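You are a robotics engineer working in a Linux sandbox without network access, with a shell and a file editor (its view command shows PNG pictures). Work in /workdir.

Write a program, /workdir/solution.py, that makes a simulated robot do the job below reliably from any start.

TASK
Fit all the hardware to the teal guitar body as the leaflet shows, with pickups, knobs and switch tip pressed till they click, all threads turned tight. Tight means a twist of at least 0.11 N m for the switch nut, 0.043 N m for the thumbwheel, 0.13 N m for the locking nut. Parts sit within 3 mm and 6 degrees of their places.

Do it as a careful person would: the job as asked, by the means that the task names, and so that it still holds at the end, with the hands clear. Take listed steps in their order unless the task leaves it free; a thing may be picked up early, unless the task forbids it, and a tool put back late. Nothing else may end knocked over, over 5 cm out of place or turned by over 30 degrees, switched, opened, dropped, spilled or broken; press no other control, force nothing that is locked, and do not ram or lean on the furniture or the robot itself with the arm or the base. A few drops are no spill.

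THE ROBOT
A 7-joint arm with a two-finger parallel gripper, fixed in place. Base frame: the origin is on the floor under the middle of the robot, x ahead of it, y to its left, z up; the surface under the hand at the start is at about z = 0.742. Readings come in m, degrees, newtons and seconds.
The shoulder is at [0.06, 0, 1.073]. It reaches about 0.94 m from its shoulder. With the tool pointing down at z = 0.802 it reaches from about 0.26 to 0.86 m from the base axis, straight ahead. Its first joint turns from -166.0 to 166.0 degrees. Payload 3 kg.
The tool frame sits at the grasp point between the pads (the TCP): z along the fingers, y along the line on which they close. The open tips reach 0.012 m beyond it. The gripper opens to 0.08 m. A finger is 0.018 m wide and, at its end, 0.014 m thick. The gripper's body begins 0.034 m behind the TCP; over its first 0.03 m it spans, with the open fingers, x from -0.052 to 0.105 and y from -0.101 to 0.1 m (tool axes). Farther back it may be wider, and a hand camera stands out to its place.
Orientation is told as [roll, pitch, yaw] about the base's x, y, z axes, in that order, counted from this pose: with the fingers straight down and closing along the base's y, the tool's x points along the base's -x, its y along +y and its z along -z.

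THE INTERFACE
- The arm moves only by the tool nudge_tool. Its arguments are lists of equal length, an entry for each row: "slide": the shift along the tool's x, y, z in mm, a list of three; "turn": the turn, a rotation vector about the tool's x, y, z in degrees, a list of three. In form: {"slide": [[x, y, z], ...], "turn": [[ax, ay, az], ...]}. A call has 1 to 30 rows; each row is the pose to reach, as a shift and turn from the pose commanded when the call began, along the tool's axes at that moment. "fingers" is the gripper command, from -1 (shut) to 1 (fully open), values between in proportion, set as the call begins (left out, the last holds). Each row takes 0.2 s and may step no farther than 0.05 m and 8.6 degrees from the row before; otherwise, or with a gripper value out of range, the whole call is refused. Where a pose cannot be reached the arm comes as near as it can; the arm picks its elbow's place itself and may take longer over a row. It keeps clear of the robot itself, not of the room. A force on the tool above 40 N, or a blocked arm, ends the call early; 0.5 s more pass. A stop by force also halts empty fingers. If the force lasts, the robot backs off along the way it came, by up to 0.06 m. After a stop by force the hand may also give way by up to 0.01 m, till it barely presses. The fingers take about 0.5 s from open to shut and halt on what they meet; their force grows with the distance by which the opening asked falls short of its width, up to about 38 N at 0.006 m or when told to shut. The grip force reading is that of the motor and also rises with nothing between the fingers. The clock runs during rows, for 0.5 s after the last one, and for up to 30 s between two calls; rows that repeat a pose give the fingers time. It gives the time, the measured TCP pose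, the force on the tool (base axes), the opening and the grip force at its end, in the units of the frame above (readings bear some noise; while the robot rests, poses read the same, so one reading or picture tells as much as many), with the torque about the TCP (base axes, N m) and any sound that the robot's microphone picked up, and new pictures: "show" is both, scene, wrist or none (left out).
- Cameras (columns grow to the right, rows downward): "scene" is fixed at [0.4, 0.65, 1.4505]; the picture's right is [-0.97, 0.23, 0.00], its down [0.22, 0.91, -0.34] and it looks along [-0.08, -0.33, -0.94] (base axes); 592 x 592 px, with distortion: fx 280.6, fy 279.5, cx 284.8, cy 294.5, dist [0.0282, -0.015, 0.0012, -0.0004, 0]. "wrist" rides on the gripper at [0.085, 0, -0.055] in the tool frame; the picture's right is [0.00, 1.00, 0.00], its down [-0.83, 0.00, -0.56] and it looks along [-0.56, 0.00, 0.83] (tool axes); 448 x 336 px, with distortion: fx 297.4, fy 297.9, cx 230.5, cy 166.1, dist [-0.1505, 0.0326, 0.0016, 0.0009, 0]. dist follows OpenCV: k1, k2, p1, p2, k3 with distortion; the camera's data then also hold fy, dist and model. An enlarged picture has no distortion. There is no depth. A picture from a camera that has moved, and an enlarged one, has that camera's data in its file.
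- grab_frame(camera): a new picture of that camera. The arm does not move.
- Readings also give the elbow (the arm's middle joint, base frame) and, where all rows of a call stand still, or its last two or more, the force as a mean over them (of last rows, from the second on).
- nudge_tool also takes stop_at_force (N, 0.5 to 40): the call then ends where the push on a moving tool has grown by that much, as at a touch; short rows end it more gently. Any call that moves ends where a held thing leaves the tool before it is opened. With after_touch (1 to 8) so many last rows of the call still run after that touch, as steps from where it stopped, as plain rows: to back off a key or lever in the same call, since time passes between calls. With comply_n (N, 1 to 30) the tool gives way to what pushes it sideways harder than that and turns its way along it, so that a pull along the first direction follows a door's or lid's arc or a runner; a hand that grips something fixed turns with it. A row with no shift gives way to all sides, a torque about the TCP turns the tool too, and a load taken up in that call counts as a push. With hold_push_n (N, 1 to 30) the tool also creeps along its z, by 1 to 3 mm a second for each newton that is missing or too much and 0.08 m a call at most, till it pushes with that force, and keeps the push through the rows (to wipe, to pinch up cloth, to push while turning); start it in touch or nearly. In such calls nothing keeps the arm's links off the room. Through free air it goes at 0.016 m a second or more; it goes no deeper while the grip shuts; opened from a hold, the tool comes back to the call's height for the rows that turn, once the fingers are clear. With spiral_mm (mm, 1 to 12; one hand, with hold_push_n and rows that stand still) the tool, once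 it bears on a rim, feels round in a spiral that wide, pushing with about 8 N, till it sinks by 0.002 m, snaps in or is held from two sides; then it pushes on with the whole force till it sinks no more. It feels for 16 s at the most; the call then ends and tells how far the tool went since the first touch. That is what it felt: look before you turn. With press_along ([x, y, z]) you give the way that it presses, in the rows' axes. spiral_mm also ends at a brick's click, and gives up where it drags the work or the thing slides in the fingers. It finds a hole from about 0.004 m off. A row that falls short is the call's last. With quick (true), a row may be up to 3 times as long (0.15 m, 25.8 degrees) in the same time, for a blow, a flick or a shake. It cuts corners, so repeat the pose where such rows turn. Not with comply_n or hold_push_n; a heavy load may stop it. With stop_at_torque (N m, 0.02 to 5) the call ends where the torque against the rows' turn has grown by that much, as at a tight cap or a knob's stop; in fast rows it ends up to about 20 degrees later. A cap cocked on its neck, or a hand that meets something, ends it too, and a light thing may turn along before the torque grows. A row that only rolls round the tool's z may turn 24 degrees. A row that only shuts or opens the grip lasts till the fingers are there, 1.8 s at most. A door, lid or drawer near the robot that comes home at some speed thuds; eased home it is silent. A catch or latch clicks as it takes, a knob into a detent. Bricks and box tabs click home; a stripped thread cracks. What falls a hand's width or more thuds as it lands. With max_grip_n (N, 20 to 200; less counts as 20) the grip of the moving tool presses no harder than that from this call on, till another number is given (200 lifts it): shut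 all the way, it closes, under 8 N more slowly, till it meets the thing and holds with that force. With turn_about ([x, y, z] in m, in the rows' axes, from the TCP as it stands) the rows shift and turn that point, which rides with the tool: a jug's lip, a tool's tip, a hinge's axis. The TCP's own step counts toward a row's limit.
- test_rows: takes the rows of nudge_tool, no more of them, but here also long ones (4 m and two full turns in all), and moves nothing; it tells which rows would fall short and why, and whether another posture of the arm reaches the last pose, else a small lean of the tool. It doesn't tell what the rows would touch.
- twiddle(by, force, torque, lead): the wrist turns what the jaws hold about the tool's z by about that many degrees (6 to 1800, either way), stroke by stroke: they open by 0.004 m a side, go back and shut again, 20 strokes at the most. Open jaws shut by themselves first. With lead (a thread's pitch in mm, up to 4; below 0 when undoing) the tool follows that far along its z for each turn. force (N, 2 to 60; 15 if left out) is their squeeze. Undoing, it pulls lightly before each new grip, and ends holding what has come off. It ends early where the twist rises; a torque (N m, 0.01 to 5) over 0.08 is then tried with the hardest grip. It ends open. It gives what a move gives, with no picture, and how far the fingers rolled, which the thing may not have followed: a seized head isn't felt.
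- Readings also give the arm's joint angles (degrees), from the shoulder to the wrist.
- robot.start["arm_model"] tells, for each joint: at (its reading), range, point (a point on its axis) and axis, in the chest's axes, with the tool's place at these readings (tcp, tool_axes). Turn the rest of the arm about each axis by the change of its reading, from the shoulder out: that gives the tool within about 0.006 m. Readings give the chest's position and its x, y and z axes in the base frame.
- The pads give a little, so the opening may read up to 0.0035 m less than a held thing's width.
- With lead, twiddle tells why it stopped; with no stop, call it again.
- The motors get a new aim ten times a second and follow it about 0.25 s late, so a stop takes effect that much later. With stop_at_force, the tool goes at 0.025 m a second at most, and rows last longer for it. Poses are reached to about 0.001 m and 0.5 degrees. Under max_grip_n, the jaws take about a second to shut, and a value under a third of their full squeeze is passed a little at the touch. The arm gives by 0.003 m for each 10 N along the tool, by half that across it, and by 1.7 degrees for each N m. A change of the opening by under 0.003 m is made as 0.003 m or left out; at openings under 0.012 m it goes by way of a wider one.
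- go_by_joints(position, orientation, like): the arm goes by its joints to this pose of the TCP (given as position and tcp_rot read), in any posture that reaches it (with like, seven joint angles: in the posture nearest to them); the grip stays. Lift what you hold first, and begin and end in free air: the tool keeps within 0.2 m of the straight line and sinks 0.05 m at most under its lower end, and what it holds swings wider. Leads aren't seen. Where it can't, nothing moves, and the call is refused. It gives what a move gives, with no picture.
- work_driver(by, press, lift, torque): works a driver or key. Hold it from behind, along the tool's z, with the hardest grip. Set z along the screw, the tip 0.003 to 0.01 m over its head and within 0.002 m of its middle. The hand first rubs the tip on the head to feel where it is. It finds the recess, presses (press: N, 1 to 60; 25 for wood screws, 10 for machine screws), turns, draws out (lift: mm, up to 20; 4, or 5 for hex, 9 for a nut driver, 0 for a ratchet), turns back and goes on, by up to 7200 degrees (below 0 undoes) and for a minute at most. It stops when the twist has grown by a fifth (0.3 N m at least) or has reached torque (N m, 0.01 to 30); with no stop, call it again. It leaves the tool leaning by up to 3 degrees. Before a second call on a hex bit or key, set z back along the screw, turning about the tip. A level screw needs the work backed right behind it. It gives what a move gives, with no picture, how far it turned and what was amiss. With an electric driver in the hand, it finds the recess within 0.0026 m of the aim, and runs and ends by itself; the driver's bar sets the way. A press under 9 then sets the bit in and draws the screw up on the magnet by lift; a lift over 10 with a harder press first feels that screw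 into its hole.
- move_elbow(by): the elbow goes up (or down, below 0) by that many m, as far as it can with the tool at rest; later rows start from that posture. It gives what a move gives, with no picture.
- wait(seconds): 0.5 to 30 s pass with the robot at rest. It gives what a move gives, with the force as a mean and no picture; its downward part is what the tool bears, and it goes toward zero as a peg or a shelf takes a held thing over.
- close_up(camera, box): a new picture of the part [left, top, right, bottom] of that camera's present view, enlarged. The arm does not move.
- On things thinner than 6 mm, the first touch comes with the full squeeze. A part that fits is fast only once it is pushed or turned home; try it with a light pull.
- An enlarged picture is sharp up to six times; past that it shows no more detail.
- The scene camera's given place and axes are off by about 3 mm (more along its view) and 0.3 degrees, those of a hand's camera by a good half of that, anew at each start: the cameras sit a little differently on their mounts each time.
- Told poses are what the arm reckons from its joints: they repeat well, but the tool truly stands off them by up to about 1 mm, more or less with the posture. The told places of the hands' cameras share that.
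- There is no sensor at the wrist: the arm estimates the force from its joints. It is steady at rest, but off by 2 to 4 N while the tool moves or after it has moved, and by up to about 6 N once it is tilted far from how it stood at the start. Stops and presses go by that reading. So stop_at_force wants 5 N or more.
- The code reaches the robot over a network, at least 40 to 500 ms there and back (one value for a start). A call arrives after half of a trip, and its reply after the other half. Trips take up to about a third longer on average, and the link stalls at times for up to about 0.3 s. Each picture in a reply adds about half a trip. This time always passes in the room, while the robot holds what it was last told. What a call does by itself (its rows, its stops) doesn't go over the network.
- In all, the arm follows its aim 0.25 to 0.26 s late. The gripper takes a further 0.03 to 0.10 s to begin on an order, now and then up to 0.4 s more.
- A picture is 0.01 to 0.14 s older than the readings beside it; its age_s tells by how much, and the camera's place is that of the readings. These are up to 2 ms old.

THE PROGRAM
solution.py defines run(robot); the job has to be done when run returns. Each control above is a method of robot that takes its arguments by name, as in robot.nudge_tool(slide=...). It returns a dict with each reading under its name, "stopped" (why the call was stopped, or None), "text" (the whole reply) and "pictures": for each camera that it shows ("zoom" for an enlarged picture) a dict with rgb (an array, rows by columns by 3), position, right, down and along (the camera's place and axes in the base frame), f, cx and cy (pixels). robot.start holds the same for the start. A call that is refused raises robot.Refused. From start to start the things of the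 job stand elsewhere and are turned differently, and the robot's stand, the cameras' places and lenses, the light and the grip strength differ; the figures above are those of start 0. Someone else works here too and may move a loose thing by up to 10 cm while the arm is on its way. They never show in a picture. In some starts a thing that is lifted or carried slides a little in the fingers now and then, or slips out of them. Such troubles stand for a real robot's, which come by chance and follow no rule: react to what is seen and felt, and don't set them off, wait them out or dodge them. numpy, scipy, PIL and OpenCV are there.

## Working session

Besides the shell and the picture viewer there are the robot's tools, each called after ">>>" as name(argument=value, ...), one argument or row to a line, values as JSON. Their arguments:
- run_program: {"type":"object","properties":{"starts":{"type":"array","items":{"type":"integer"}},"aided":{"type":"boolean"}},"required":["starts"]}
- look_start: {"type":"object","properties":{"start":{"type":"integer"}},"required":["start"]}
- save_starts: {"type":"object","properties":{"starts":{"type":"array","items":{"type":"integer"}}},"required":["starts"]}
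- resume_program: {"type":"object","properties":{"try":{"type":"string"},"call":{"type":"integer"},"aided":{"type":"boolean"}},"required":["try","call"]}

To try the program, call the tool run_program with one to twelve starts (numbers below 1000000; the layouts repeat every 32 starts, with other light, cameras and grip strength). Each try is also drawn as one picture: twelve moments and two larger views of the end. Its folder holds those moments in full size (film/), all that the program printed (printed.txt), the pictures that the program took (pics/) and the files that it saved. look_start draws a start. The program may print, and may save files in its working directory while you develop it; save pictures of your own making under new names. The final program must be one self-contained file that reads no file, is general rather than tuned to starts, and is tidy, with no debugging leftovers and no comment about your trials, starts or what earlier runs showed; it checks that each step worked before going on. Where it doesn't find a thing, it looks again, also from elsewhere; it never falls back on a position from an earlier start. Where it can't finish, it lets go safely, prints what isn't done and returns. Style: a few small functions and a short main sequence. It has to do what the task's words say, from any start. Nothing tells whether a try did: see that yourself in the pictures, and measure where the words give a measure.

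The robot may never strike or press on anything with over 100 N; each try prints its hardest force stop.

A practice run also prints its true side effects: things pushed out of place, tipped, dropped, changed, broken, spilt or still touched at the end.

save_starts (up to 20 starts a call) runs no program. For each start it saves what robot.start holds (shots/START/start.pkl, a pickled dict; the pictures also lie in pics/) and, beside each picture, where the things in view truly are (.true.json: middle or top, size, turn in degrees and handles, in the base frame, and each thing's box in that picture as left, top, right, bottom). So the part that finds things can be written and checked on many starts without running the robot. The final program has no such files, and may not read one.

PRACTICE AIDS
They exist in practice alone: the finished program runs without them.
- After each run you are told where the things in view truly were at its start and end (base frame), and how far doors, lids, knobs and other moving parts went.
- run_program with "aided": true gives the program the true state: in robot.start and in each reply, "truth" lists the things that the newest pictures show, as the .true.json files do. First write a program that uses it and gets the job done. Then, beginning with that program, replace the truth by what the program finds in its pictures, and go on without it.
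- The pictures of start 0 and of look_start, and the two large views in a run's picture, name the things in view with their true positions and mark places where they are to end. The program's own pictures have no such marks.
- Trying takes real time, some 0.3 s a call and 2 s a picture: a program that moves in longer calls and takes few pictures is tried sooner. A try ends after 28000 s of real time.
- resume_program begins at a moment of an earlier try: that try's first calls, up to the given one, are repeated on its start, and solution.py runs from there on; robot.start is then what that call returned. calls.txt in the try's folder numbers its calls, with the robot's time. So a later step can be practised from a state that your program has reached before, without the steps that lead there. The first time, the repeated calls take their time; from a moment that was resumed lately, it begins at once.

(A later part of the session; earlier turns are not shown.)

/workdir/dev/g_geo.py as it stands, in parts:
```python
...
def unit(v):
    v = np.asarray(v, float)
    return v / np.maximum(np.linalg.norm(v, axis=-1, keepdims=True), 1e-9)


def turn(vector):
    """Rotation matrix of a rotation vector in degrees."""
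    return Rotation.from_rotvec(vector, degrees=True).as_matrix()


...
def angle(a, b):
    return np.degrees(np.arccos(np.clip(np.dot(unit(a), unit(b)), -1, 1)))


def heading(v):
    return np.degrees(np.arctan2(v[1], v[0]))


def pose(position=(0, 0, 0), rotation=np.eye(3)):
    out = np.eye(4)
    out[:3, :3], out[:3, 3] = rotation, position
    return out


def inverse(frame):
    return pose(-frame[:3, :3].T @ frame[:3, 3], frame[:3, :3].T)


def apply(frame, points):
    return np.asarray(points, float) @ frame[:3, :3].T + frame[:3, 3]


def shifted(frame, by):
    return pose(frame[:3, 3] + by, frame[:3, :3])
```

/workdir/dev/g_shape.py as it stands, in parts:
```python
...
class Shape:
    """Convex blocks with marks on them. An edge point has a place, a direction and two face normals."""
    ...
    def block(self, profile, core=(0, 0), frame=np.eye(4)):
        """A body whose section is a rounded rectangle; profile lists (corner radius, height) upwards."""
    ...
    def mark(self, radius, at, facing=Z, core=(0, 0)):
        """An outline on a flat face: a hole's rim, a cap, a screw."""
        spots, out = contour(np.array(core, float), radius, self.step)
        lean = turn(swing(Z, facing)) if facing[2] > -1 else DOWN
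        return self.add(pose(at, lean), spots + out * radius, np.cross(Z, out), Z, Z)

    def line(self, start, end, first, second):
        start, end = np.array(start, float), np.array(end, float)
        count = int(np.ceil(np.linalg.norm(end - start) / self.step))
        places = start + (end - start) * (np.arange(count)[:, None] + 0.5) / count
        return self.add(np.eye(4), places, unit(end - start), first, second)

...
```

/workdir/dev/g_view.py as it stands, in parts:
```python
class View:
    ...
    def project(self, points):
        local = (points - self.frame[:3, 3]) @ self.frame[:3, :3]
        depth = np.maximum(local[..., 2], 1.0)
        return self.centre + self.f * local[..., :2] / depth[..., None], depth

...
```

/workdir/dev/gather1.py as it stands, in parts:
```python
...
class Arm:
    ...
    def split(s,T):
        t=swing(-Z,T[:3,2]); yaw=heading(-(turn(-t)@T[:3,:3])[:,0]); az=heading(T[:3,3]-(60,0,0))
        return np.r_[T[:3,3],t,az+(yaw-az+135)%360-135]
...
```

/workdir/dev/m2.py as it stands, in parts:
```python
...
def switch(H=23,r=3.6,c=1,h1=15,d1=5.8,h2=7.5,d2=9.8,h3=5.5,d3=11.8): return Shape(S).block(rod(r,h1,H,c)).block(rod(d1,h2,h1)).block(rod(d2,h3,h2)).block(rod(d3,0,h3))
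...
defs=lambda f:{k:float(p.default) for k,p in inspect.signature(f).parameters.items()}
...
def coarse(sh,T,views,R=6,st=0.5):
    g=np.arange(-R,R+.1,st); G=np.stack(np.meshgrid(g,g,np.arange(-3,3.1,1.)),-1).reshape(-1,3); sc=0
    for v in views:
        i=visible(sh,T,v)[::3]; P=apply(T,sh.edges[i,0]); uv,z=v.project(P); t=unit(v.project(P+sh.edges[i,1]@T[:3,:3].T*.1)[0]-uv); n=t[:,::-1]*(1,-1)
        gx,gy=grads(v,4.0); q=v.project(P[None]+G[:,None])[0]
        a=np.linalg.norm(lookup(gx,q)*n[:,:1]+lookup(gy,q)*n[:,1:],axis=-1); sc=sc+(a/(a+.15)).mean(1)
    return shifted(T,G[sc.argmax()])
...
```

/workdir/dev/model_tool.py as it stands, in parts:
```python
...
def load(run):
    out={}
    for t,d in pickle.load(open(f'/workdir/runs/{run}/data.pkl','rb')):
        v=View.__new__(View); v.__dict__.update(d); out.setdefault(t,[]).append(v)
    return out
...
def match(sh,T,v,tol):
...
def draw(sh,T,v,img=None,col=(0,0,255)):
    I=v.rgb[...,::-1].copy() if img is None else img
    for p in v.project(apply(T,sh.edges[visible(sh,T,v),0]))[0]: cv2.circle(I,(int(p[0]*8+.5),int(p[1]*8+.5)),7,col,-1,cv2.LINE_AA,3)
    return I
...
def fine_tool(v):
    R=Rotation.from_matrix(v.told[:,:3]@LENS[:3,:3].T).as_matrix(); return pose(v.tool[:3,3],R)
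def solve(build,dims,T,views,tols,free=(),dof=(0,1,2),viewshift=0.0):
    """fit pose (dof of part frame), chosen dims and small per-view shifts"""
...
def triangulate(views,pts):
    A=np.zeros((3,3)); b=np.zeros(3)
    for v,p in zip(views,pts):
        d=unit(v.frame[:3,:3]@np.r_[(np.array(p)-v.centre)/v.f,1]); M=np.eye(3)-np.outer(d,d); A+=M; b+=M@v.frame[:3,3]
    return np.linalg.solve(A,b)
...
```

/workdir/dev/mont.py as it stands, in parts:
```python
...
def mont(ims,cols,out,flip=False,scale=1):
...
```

View /workdir/v/a.png

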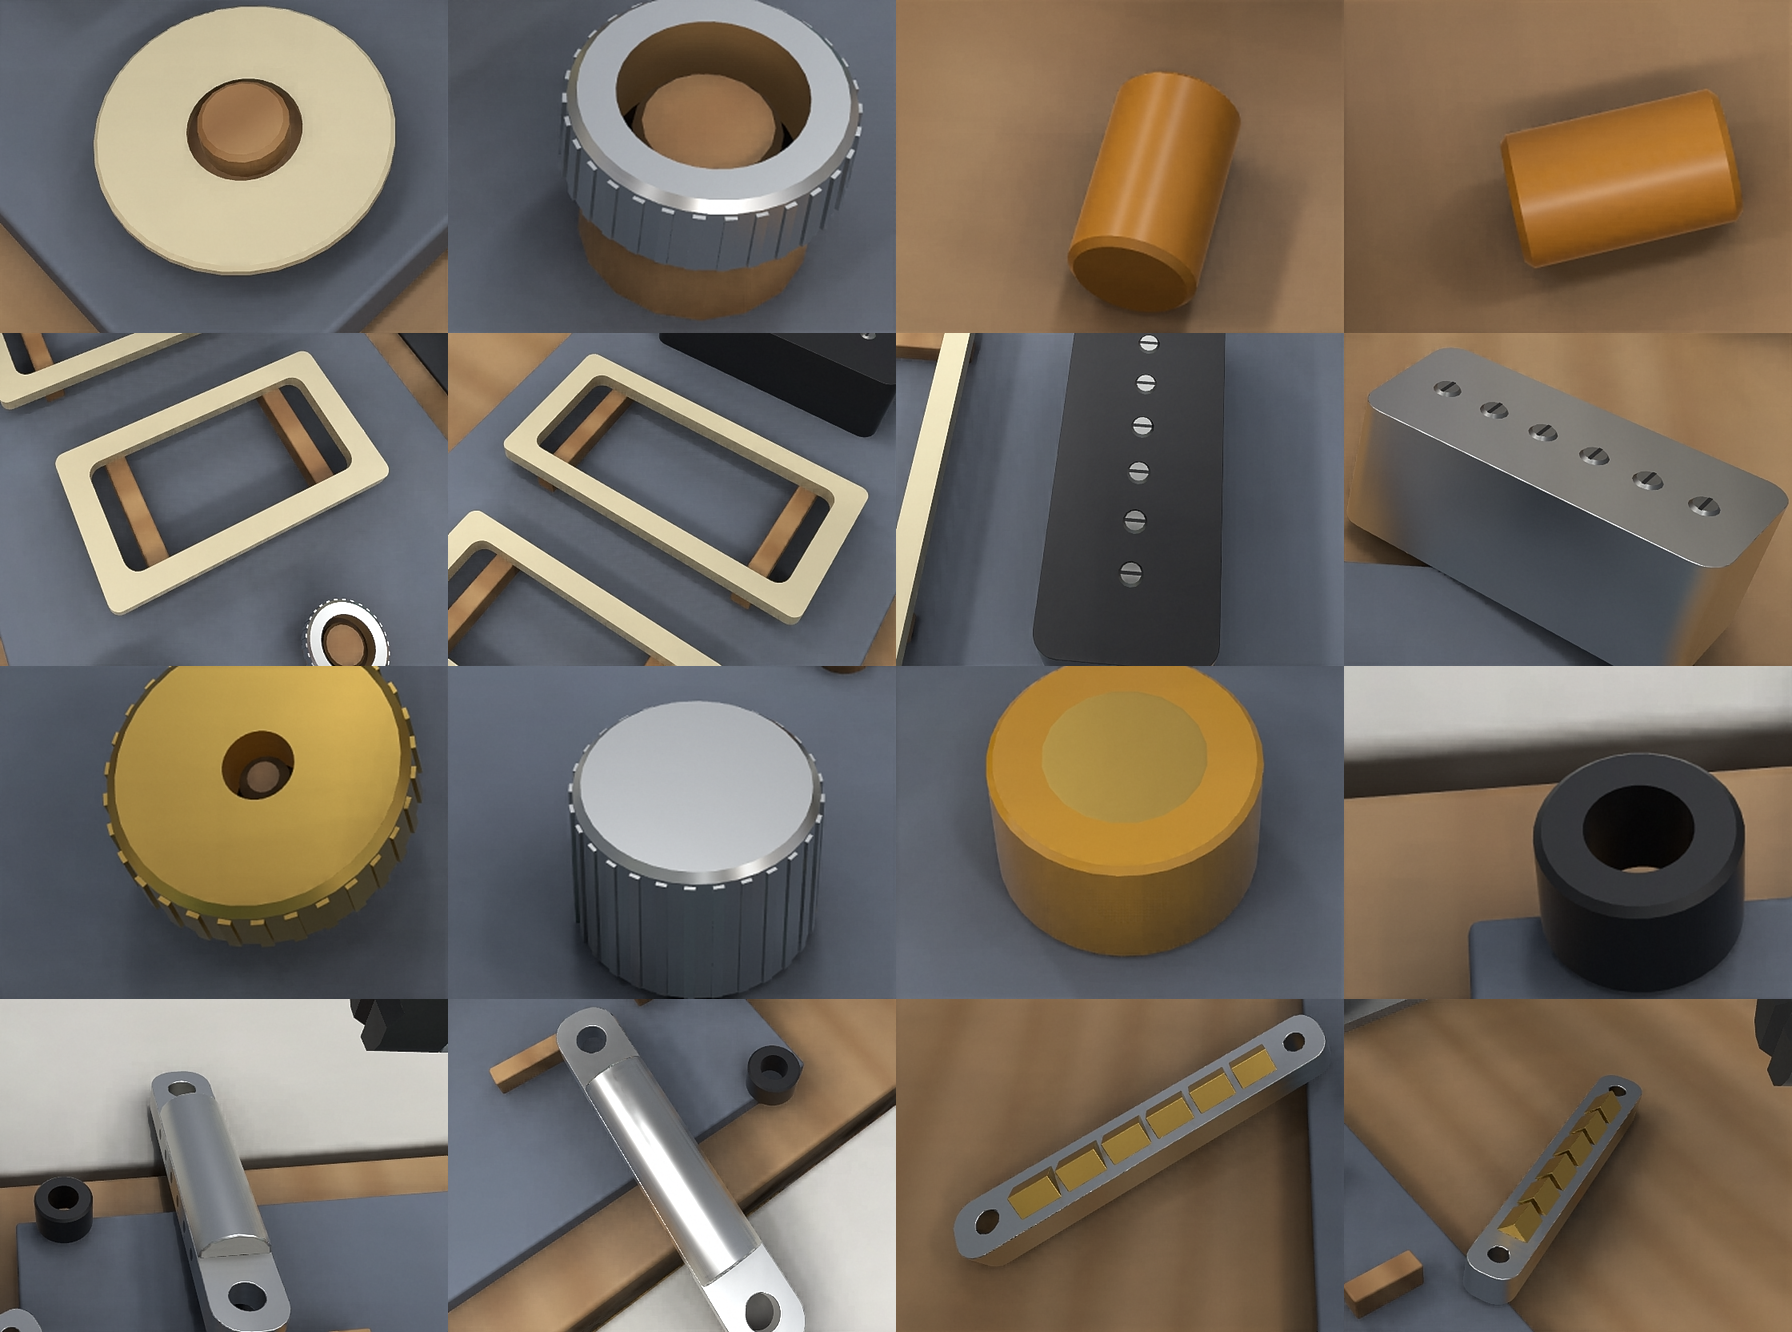

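```bash
cd /workdir; cat > dev/m4.py <<'E'
exec(open('/workdir/dev/m2.py').read().split("if __name__")[0])
L=load('009_start0'); M=pickle.load(open('dev/mounts.pkl','rb'))[0]
for vs in L.values():
    for v in vs: v.frame=fine_tool(v)@M
def washer(D=33,H=2,c=.5,d=12.3): return Shape(S).block(rod(D,0,H,c)).mark(d/2,Z*H)
def snut(D=18.4,H=7,c=.8,d=12): return Shape(S).block(rod(D,0,H,c)).mark(d/2,Z*H)
def wheel(D=18.4,H=6,c=.8,d=4.4): return Shape(S).block(rod(D,0,H,c)).mark(d/2,Z*H)
def nut(D=17.4,H=14,c=.8): return Shape(S).block(rod(D,0,H,c))
def vol(D=25,H=14,c=.8,d=15): return Shape(S).block(rod(D,0,H,c)).mark(d/2,Z*H)
def spacer(D=15,H=10,c=.8,d=8): return Shape(S).block(rod(D,0,H,c)).mark(d/2,Z*H)
def tip(D=10,H=17,c=.8,b=.5): return Shape(S).block(rod(D,0,H,c,b))
def ring(W,Ln,H,r,w,l,q): return Shape(1.).block([(r,0),(r,H)],(W/2-r,Ln/2-r)).mark(q,Z*H,core=(w/2-q,l/2-q))
def sring(W=44,Ln=84,H=5,r=3,w=31,l=69,q=4): return ring(W,Ln,H,r,w,l,q)
def lring(W=49,Ln=101,H=5,r=3,w=36,l=86,q=4): return ring(W,Ln,H,r,w,l,q)
def pick(W,Ln,H,r,p,d,h):
    s=Shape(1.).block([(r,0),(r,H)],(W/2-r,Ln/2-r))
    for k in range(6): s.mark(d/2,(0,(k-2.5)*p,H+h))
    return s
def bpick(W=35,Ln=85,H=25,r=5,p=10,d=4,h=.7): return pick(W,Ln,H,r,p,d,h)
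def npick(W=30,Ln=68,H=25,r=5,p=10,d=4,h=.7): return pick(W,Ln,H,r,p,d,h)
def bridge(W=13,Ln=88,H=9,r=5,p=74,d=4.8,a=3,b=4,q=10.4,h=4):
    s=Shape(1.).block([(r,0),(r,H)],(W/2-r,Ln/2-r))
    for k in(-1,1): s.mark(d/2,(0,k*p/2,H))
    for k in range(6):
        y=(k-2.5)*q
        for e in(-1,1):
            s.line((e*a,y-b,H),(e*a,y+b,H),Z,unit((e*h,0,a)))
            for g in(-1,1): s.line((e*a,y+g*b,H),(0,y+g*b,H+h),Y*g,unit((e*h,0,a)))
        s.line((0,y-b,H+h),(0,y+b,H+h),unit((h,0,a)),unit((-h,0,a)))
    return s
def tail(W=18,Ln=102,H=8,r=7,p=82,d=7.8,b=32,R=8,zc=7):
    s=Shape(1.).block([(r,0),(r,H)],(W/2-r,Ln/2-r))
    for k in(-1,1): s.mark(d/2,(0,k*p/2,H))
    n=len(s.edges); s.block([(R,-b),(R,b)],frame=pose((0,0,zc),turn(X*90)))
    ok=np.ones(len(s.edges),bool); ok[n:]=(s.edges[n:,0,2]-zc)/R>.13; s.edges=s.edges[ok]; s.smooth=s.smooth[ok]
    return s
P={'washer':(washer,(28,588,755),0),'snut':(snut,(65,552,755),0),'wheel':(wheel,(554,297,755),0),'wheel2':(wheel,(519,262,755),0),'nut':(nut,(578,223,748),0),'nut2':(nut,(554,131,748),0),
'vol':(vol,(512,150,748),0),'spacer':(spacer,(711,288,748),0),'spacer2':(spacer,(470,95,740),0),'sring':(sring,(97,592,755),45),'lring':(lring,(145,640,755),45),'bpick':(bpick,(194,689,748),45)}
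ims=[]
def go(n,b,T,dof):
    big=b in(sring,lring,bpick,npick,tail,bridge)
    T,d,sv,s=solve(b,defs(b),T,L[n],[1.2,1,.7,.5] if big else [.6,.5],dof=dof)
    T,d,sv,s=solve(b,d,T,L[n],[.6,.5,.4,.3,.3,.2,.2,.15,.15],free=list(d),dof=dof,viewshift=0.2)
    print(n,T[:3,3],round(heading(T[:3,0]),1),round(angle(T[:3,2],Z),1),{k:round(float(v),2) for k,v in d.items()},round(s,2))
    ims.append(draw(b(**d),shifted(T,sv[0]),L[n][0])[::-1,::-1])
for n,(b,p,yaw) in P.items(): go(n,b,coarse(b(),pose(p,turn(Z*yaw)),L[n],R=2),(0,1,2,5) if yaw else (0,1,2))
def best(b,c,yaw,tilt,h,n):
    out=[]
    for a in range(0,360,30):
        R=turn(turn(Z*a)@X*tilt)@turn(Z*yaw); T=pose(np.array(c)-R[:,2]*h,R)
        T,_,_,s=solve(b,defs(b),T,L[n],[1.2,.8,.5,.3],dof=range(6) if b is not tip else range(5)); out.append((s,a,T))
    return max(out)[2]
go('npick',npick,best(npick,(189,792,760),95,14,13,'npick'),range(6))
go('tail',tail,best(tail,(687,257,755),-135,9,7.5,'tail'),range(6))
go('bridge',bridge,best(bridge,(706,360,751),-19,6,6.5,'bridge'),range(6))
go('tip',tip,best(tip,(15,647,745),0,90,8.5,'tip'),range(5))
mont(ims,4,'v/a.png')
E
time python3 dev/m4.py
```

```text
washer [ 28.1  587.55 754.69] 0.0 0.0 {'D': 33.01, 'H': 0.89, 'c': -0.0, 'd': 12.44} 0.77
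snut [ 64.89 550.82 754.75] 0.0 0.0 {'D': 19.03, 'H': 6.54, 'c': 0.62, 'd': 12.68} 0.68
wheel [553.89 296.47 754.87] 0.0 0.0 {'D': 19.03, 'H': 5.51, 'c': 0.62, 'd': 4.5} 0.66
wheel2 [518.55 261.1  754.94] 0.0 0.0 {'D': 19.03, 'H': 5.55, 'c': 0.61, 'd': 4.5} 0.67
nut [578.01 222.9  747.88] 0.0 0.0 {'D': 17.98, 'H': 13.53, 'c': 0.6} 0.61
nut2 [553.15 130.34 747.82] 0.0 0.0 {'D': 18.01, 'H': 13.55, 'c': 0.59} 0.57
vol [511.38 149.52 747.95] 0.0 0.0 {'D': 25.04, 'H': 13.95, 'c': 0.61, 'd': 14.9} 0.61
spacer [710.1  287.4  747.79] 0.0 0.0 {'D': 15.01, 'H': 9.48, 'c': 0.6, 'd': 7.9} 0.68
spacer2 [469.63  95.02 739.98] 0.0 0.0 {'D': 15.0, 'H': 9.55, 'c': 0.59, 'd': 7.89} 0.73
sring [ 96.8  590.95 759.01] 45.0 0.0 {'W': 44.22, 'Ln': 84.08, 'H': 0.12, 'r': 3.3, 'w': 31.18, 'l': 69.13, 'q': 4.05} 0.81
lring [144.95 639.16 754.07] 45.0 0.0 {'W': 49.03, 'Ln': 101.12, 'H': 4.9, 'r': 3.1, 'w': 36.14, 'l': 86.17, 'q': 4.08} 0.87
bpick [194.43 688.61 746.97] 45.0 0.0 {'W': 34.98, 'Ln': 84.97, 'H': 25.97, 'r': 5.05, 'p': 10.45, 'd': 4.24, 'h': -0.21} 0.66
npick [191.01 789.04 745.85] 94.6 13.9 {'W': 30.06, 'Ln': 68.01, 'H': 25.8, 'r': 5.09, 'p': 9.83, 'd': 3.95, 'h': 0.79} 0.59
tail [685.44 256.99 747.27] -135.7 8.7 {'W': 17.9, 'Ln': 101.71, 'H': 7.77, 'r': 7.67, 'p': 81.95, 'd': 8.31, 'b': 32.84, 'R': 7.63, 'zc': 10.37} 0.46
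bridge [705.03 358.64 743.63] -19.0 6.1 {'W': 12.89, 'Ln': 87.77, 'H': 8.76, 'r': 4.99, 'p': 73.95, 'd': 4.83, 'a': 3.91, 'b': 4.43, 'q': 10.39, 'h': 4.07} 0.61
tip [ 20.88 639.66 744.22] 44.4 90.2 {'D': 10.37, 'H': 17.04, 'c': 0.57, 'b': 0.61} 0.63
real	0m15.664s
user	0m15.193s
sys	0m0.561s
```

View /workdir/v/a.png

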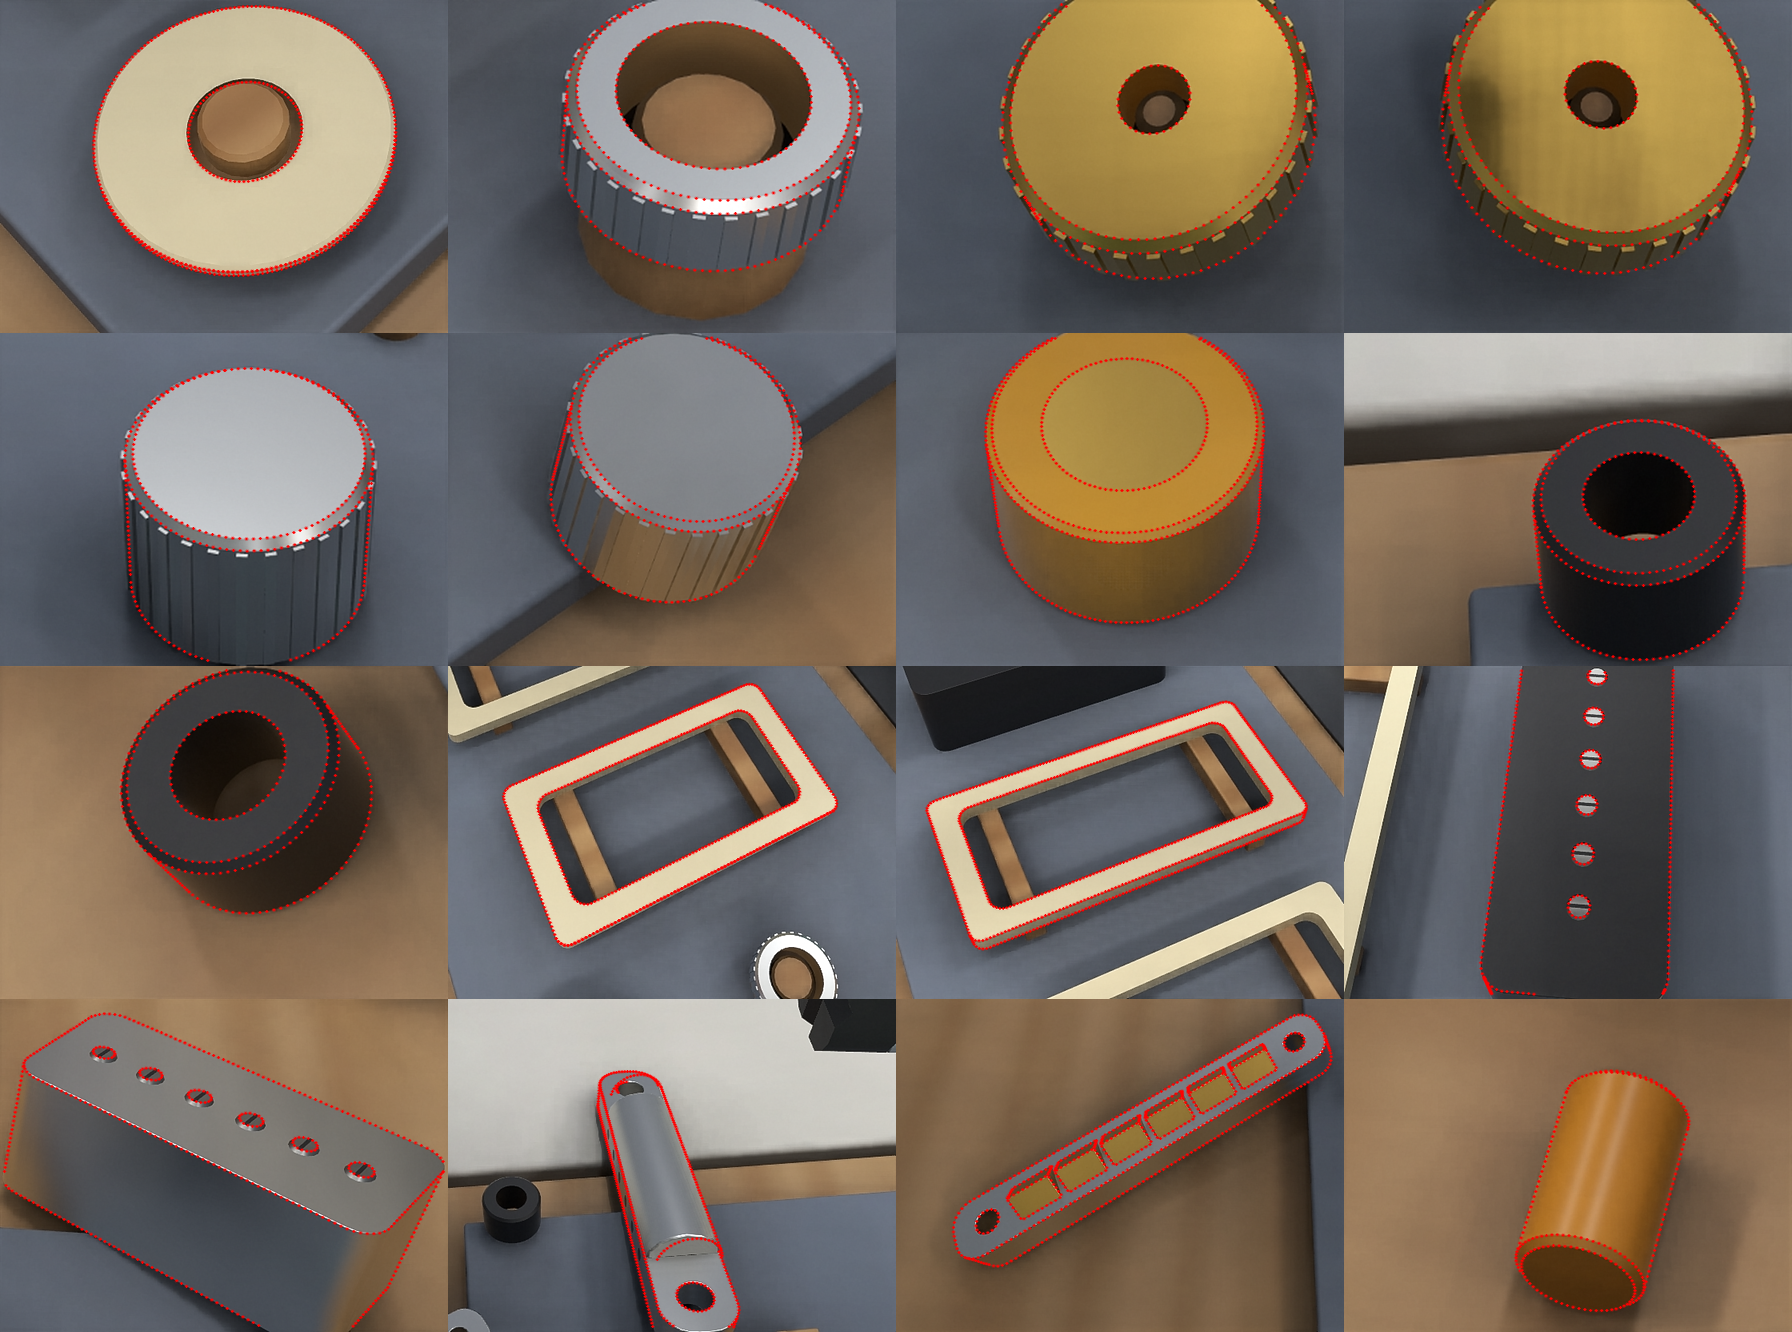

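```bash
cd /workdir; cat > dev/m5.py <<'E'
exec(open('/workdir/dev/m4.py').read().split("ims=[]")[0])
ims=[]
def cav(W=31,Ln=69,r=5.5): return Shape(1.).mark(r,(0,0,0),core=(W/2-r,Ln/2-r))
def cav2(W=36,Ln=86,r=5.5): return cav(W,Ln,r)
F.update(cav1=(cav,(-70,-2)),cav2=(cav2,(18,-2)))
for n,(b,xy) in F.items():
    c=n[0]=='c'
    T=coarse(b(),B@pose((*xy,42 if c else 44)),L[n],R=4)
    T,d,sv,s=solve(b,defs(b),T,L[n],[.8,.6,.5,.4,.3,.3,.2,.15,.1,.1],free=[k for k in defs(b) if k not in('hn',) and not(b is pot and k=='H')],viewshift=0.2,dof=(0,1,2,5) if c else (0,1,2))
    print(n,apply(inverse(B),T[:3,3]),round(heading(T[:3,0]),2),{k:round(float(v),2) for k,v in d.items()},round(s,2))
    if n in('post1','stud1','switch','pot1','cav1','cav2'): ims.append(draw(b(**d),shifted(T,sv[0]),L[n][0])[::-1,::-1])
ims+=[L['switch'][2].rgb[::-1,::-1,::-1],L['tail'][1].rgb[::-1,::-1,::-1]]
mont(ims,4,'v/a.png')
E
time python3 dev/m5.py
```

```text
post1 [66.53 34.72 42.57] -45.0 {'H': 19.19, 'r': 3.88, 'c': 1.03, 'hc': 2.46, 'D': 9.05} 0.55
post2 [ 66.57 -39.29  42.61] -45.0 {'H': 19.31, 'r': 3.87, 'c': 1.02, 'hc': 2.67, 'D': 9.05} 0.57
stud1 [115.51  38.76  43.41] -45.0 {'H': 27.83, 'r': 5.96, 'c': 0.98, 'hs': 17.91, 'D': 7.02} 0.44
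stud2 [115.56 -43.22  43.04] -45.0 {'H': 28.44, 'r': 5.96, 'c': 0.99, 'hs': 18.52, 'D': 7.0} 0.47
switch [-128.24  -90.22   43.98] -45.0 {'H': 23.53, 'r': 3.82, 'c': 1.01, 'h1': 15.26, 'd1': 6.02, 'h2': 7.07, 'd2': 9.98, 'h3': 5.84, 'd3': 11.5} 0.5
pot1 [11.63 85.39 44.11] -45.0 {'H': 13.0, 'r': 5.95, 'c': 0.99, 'hn': 2.0} 0.56
pot2 [ 57.52 107.45  43.98] -45.0 {'H': 13.0, 'r': 5.95, 'c': 1.0, 'hn': 2.0} 0.54
pot3 [109.41 110.45  44.01] -45.0 {'H': 13.0, 'r': 5.94, 'c': 0.99, 'hn': 2.0} 0.6
pot4 [155.32  83.53  44.14] -45.0 {'H': 13.0, 'r': 5.96, 'c': 1.0, 'hn': 2.0} 0.65
cav1 [-74.24  -2.39  43.15] -45.05 {'W': 30.91, 'Ln': 68.94, 'r': 3.13} 0.87
cav2 [15.83 -2.33 43.3 ] -44.98 {'W': 35.9, 'Ln': 85.89, 'r': 3.04} 0.87
real	0m7.974s
user	0m7.682s
sys	0m0.504s
```

View /workdir/v/a.png

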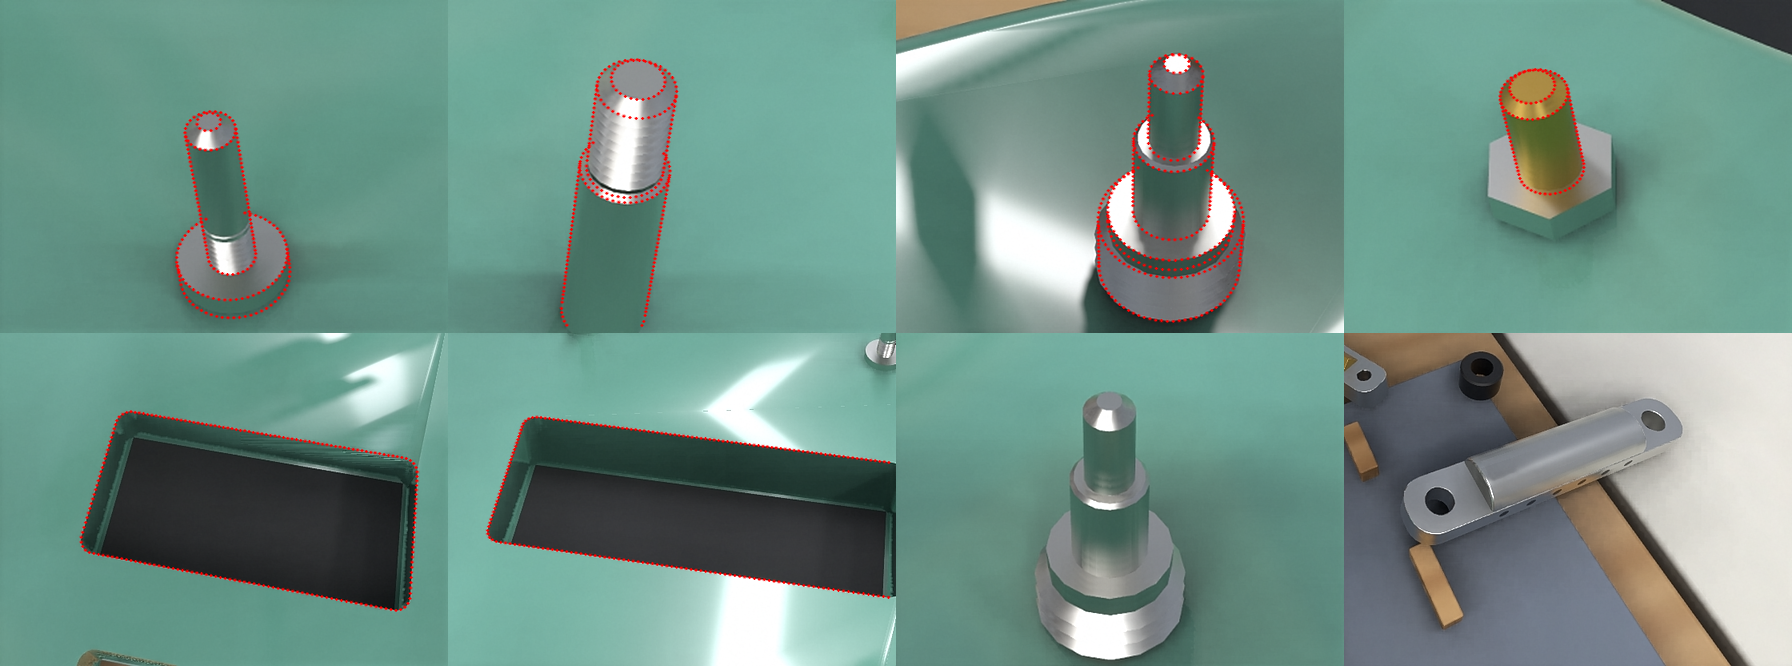

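```bash
cd /workdir; cat > dev/m6.py <<'E'
exec(open('/workdir/dev/m2.py').read().split("if __name__")[0])
MM=pickle.load(open('dev/mounts.pkl','rb'))
L=load('010_start0')
def fv(k,L=L,M=MM[0]):
    v=L[k][0]; s=int(k.split('_')[1]); v.frame=shifted(M,-Y*s*v.width/2); v.s=s; return v
pts={'A':[(222,23),(1109-896,22)],'B':[(156,153),(1058-896,159)],'C':[(253,153),(1161-896,160)],'D':[(299,248),(1192-896,259)],'E':[(222,249),(1110-896,261)],'F':[(323,25),(1208-896,25)],'G':[(87,157),(986-896,163)],'H':[(186,22),(1066-896,22)]}
for k,p in pts.items(): print(k,triangulate([fv('F80_-1'),fv('F50_-1')],p))
print([(k,v[0].width,v[0].f) for k,v in L.items() if k[0]=='F'])
for s in (0,32,64,96): print([v[0].width for k,v in load(f'010_start{s}').items() if k[0]=='F'])
mont([L[k][0].rgb[...,::-1] for k in ('F80_1','F50_1','F20_-1')],3,'v/a.png',scale=1.4)
E
time python3 dev/m6.py
```

```text
A [10.33 -8.75  8.65]
B [ 8.8  -9.45 -5.31]
C [ 9.38  0.06 -5.74]
D [-7.97  0.01 -5.67]
E [-8.72 -8.4  -5.43]
F [ 6.25  0.04 11.59]
G [  8.7  -15.85  -5.62]
H [  7.61 -14.53  10.94]
[('F80_-1', 79.9, 904.0), ('F80_1', 79.9, 908.8), ('F50_-1', 50.0, 948.4), ('F50_1', 50.0, 953.7), ('F20_-1', 20.0, 989.8), ('F20_1', 20.0, 993.6)]
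[79.9, 79.9, 50.0, 50.0, 20.0, 20.0]
[80.0, 80.0, 50.1, 50.1, 20.0, 20.0]
[79.9, 79.9, 50.0, 50.0, 20.1, 20.1]
[80.0, 80.0, 49.9, 49.9, 20.0, 20.0]
real	0m0.548s
user	0m0.636s
sys	0m0.102s
```

View /workdir/v/a.png

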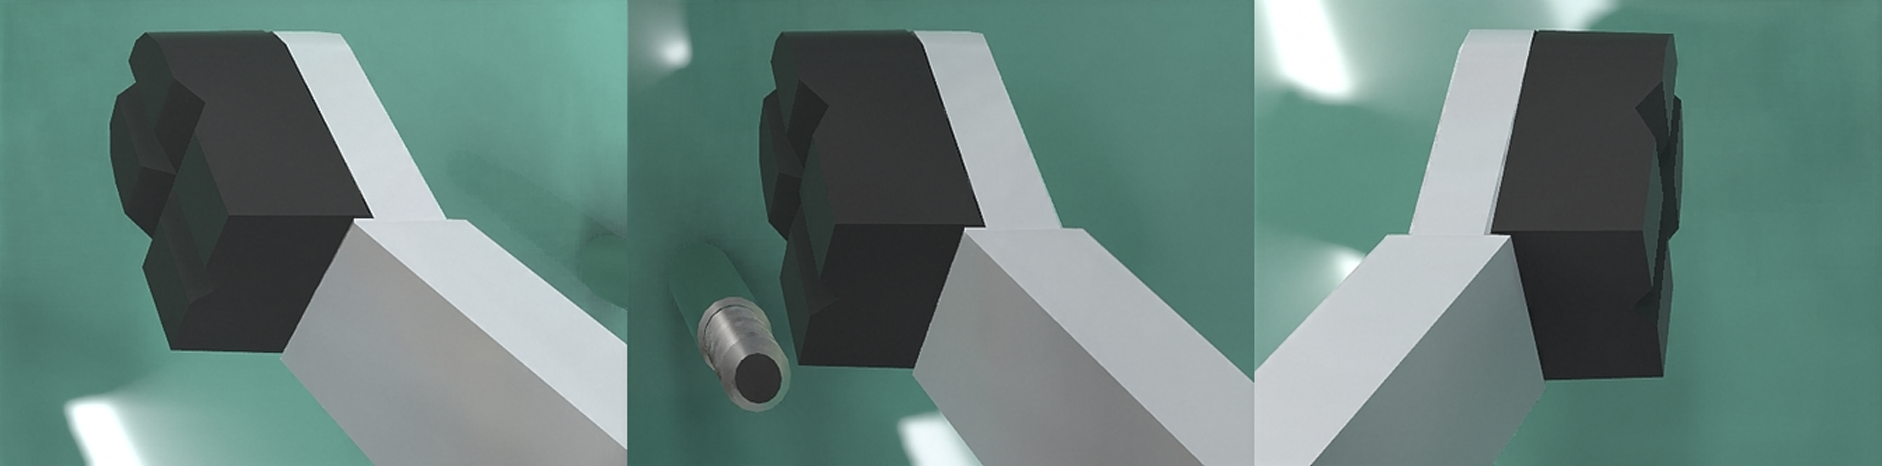

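```bash
cd /workdir
cat > dev/m7.py <<'E'
exec(open('/workdir/dev/m2.py').read().split("if __name__")[0])
MM=pickle.load(open('dev/mounts.pkl','rb'))
LN={'tip':((8.6,1,9.7),(8.6,13,9.7)),'back':((8.8,1,-5.5),(8.8,7,-5.5)),'far':((-8.6,1,-5.5),(-8.6,7,-5.5)),'seam':((8.8,9.4,-4.5),(8.8,8.7,8)),'out':((8.7,15.8,-4.5),(8.7,14.6,8)),'heel':((7.5,8.1,-5.5),(-7.5,8.2,-5.5)),'in':((-8.6,0,-5),(-8.6,0,-1))}
for side in (-1,1):
    V=[]
    for s in MM:
        L=load(f'010_start{s}')
        for w in (80,50,20):
            v=L[f'F{w}_{side}'][0]; v.frame=shifted(MM[s],-Y*side*v.width/2); V.append(v)
    for n,(a,b) in LN.items():
        x=np.r_[a,b]*np.tile((1,side,1),2); x0=x.copy(); vs=V if n!='in' else [v for v in V if v.width>30]
        for tol in (.5,.3,.2,.2):
            sh=Shape(.5).line(x[:3],x[3:],X,-Z); u=np.linspace(0,1,2*len(sh.edges)+1)[1::2]; Ms=[match(sh,np.eye(4),v,tol) for v in vs]
            def res(x,prior=True):
                o=[]
                for v,(i,q,nn,w) in zip(vs,Ms):
                    uv,z=v.project(x[:3]+(x[3:]-x[:3])*u[i,None]); o.append(((uv-q)*nn).sum(1)*z/v.f*np.sqrt(w))
                return np.concatenate(o+[(x-x0)*.5]) if prior else np.array([a.mean() if len(a) else 0 for a in o])
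            x=least_squares(res,x,loss='soft_l1',f_scale=.1).x
        print(side,n,x*np.tile((1,side,1),2),res(x,False))
E
time python3 dev/m7.py
```

```text
-1 tip [ 8.78  1.    9.75  8.85 13.    9.99] [ 0.01 -0.02 -0.05  0.    0.    0.    0.    0.    0.    0.16  0.16  0.  ]
-1 back [ 8.84  1.   -5.35  8.84  7.   -5.35] [ 0.04  0.01 -0.02 -0.13 -0.13 -0.14  0.02 -0.01 -0.    0.12  0.12  0.12]
-1 far [-8.53  1.   -5.42 -8.6   7.   -5.54] [ 0.02 -0.02 -0.05 -0.11 -0.1  -0.13  0.02  0.03  0.01  0.11  0.06  0.11]
-1 seam [ 8.99  9.21 -4.53  9.1   9.27  7.97] [-0.16 -0.16 -0.16  0.04  0.11  0.08 -0.02  0.01  0.02  0.04 -0.02 -0.02]
-1 out [ 9.   14.22 -4.53  8.93 14.25  7.97] [-0.16 -0.15 -0.16  0.06  0.1   0.09 -0.03 -0.01  0.02  0.04 -0.01 -0.01]
-1 heel [ 7.53  7.68 -6.39 -7.47  7.72 -6.45] [ 0.01  0.11  0.14  0.09  0.02  0.05 -0.16 -0.1  -0.02 -0.   -0.14 -0.1 ]
-1 in [-8.6  -0.05 -5.01 -8.61 -0.09 -1.01] [-0.17 -0.16  0.1   0.15 -0.03  0.02  0.03 -0.03]
1 tip [ 8.84  1.    9.74  8.87 13.    9.75] [ 0.06  0.04  0.02  0.    0.    0.    0.    0.    0.   -0.15 -0.15  0.  ]
1 back [ 8.82  1.   -5.44  8.81  7.   -5.47] [ 0.03  0.01 -0.02  0.13  0.14  0.14 -0.07 -0.07 -0.07 -0.08 -0.08 -0.08]
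1 far [-8.61  1.   -5.52 -8.66  7.   -5.66] [ 0.04  0.01 -0.01  0.14  0.15  0.15 -0.12 -0.12 -0.11  0.   -0.06 -0.06]
1 seam [ 9.13  9.47 -4.52  9.04  9.47  7.98] [-0.08 -0.11 -0.1   0.08  0.1   0.13  0.02  0.01  0.   -0.07  0.02  0.03]
1 out [ 8.92 14.4  -4.52  8.96 14.22  7.98] [-0.08 -0.12 -0.1   0.05  0.06  0.13  0.04  0.01 -0.01 -0.04  0.02  0.01]
1 heel [ 7.53  7.91 -6.11 -7.47  7.89 -6.12] [ 0.01  0.05  0.02 -0.16 -0.16 -0.12  0.   -0.03 -0.07  0.09  0.16  0.07]
1 in [-8.5   0.07 -5.   -8.54  0.02 -1.  ] [-0.11 -0.13  0.05  0.06  0.04 -0.02 -0.03  0.04]
real	0m1.170s
user	0m1.221s
sys	0m0.126s
```

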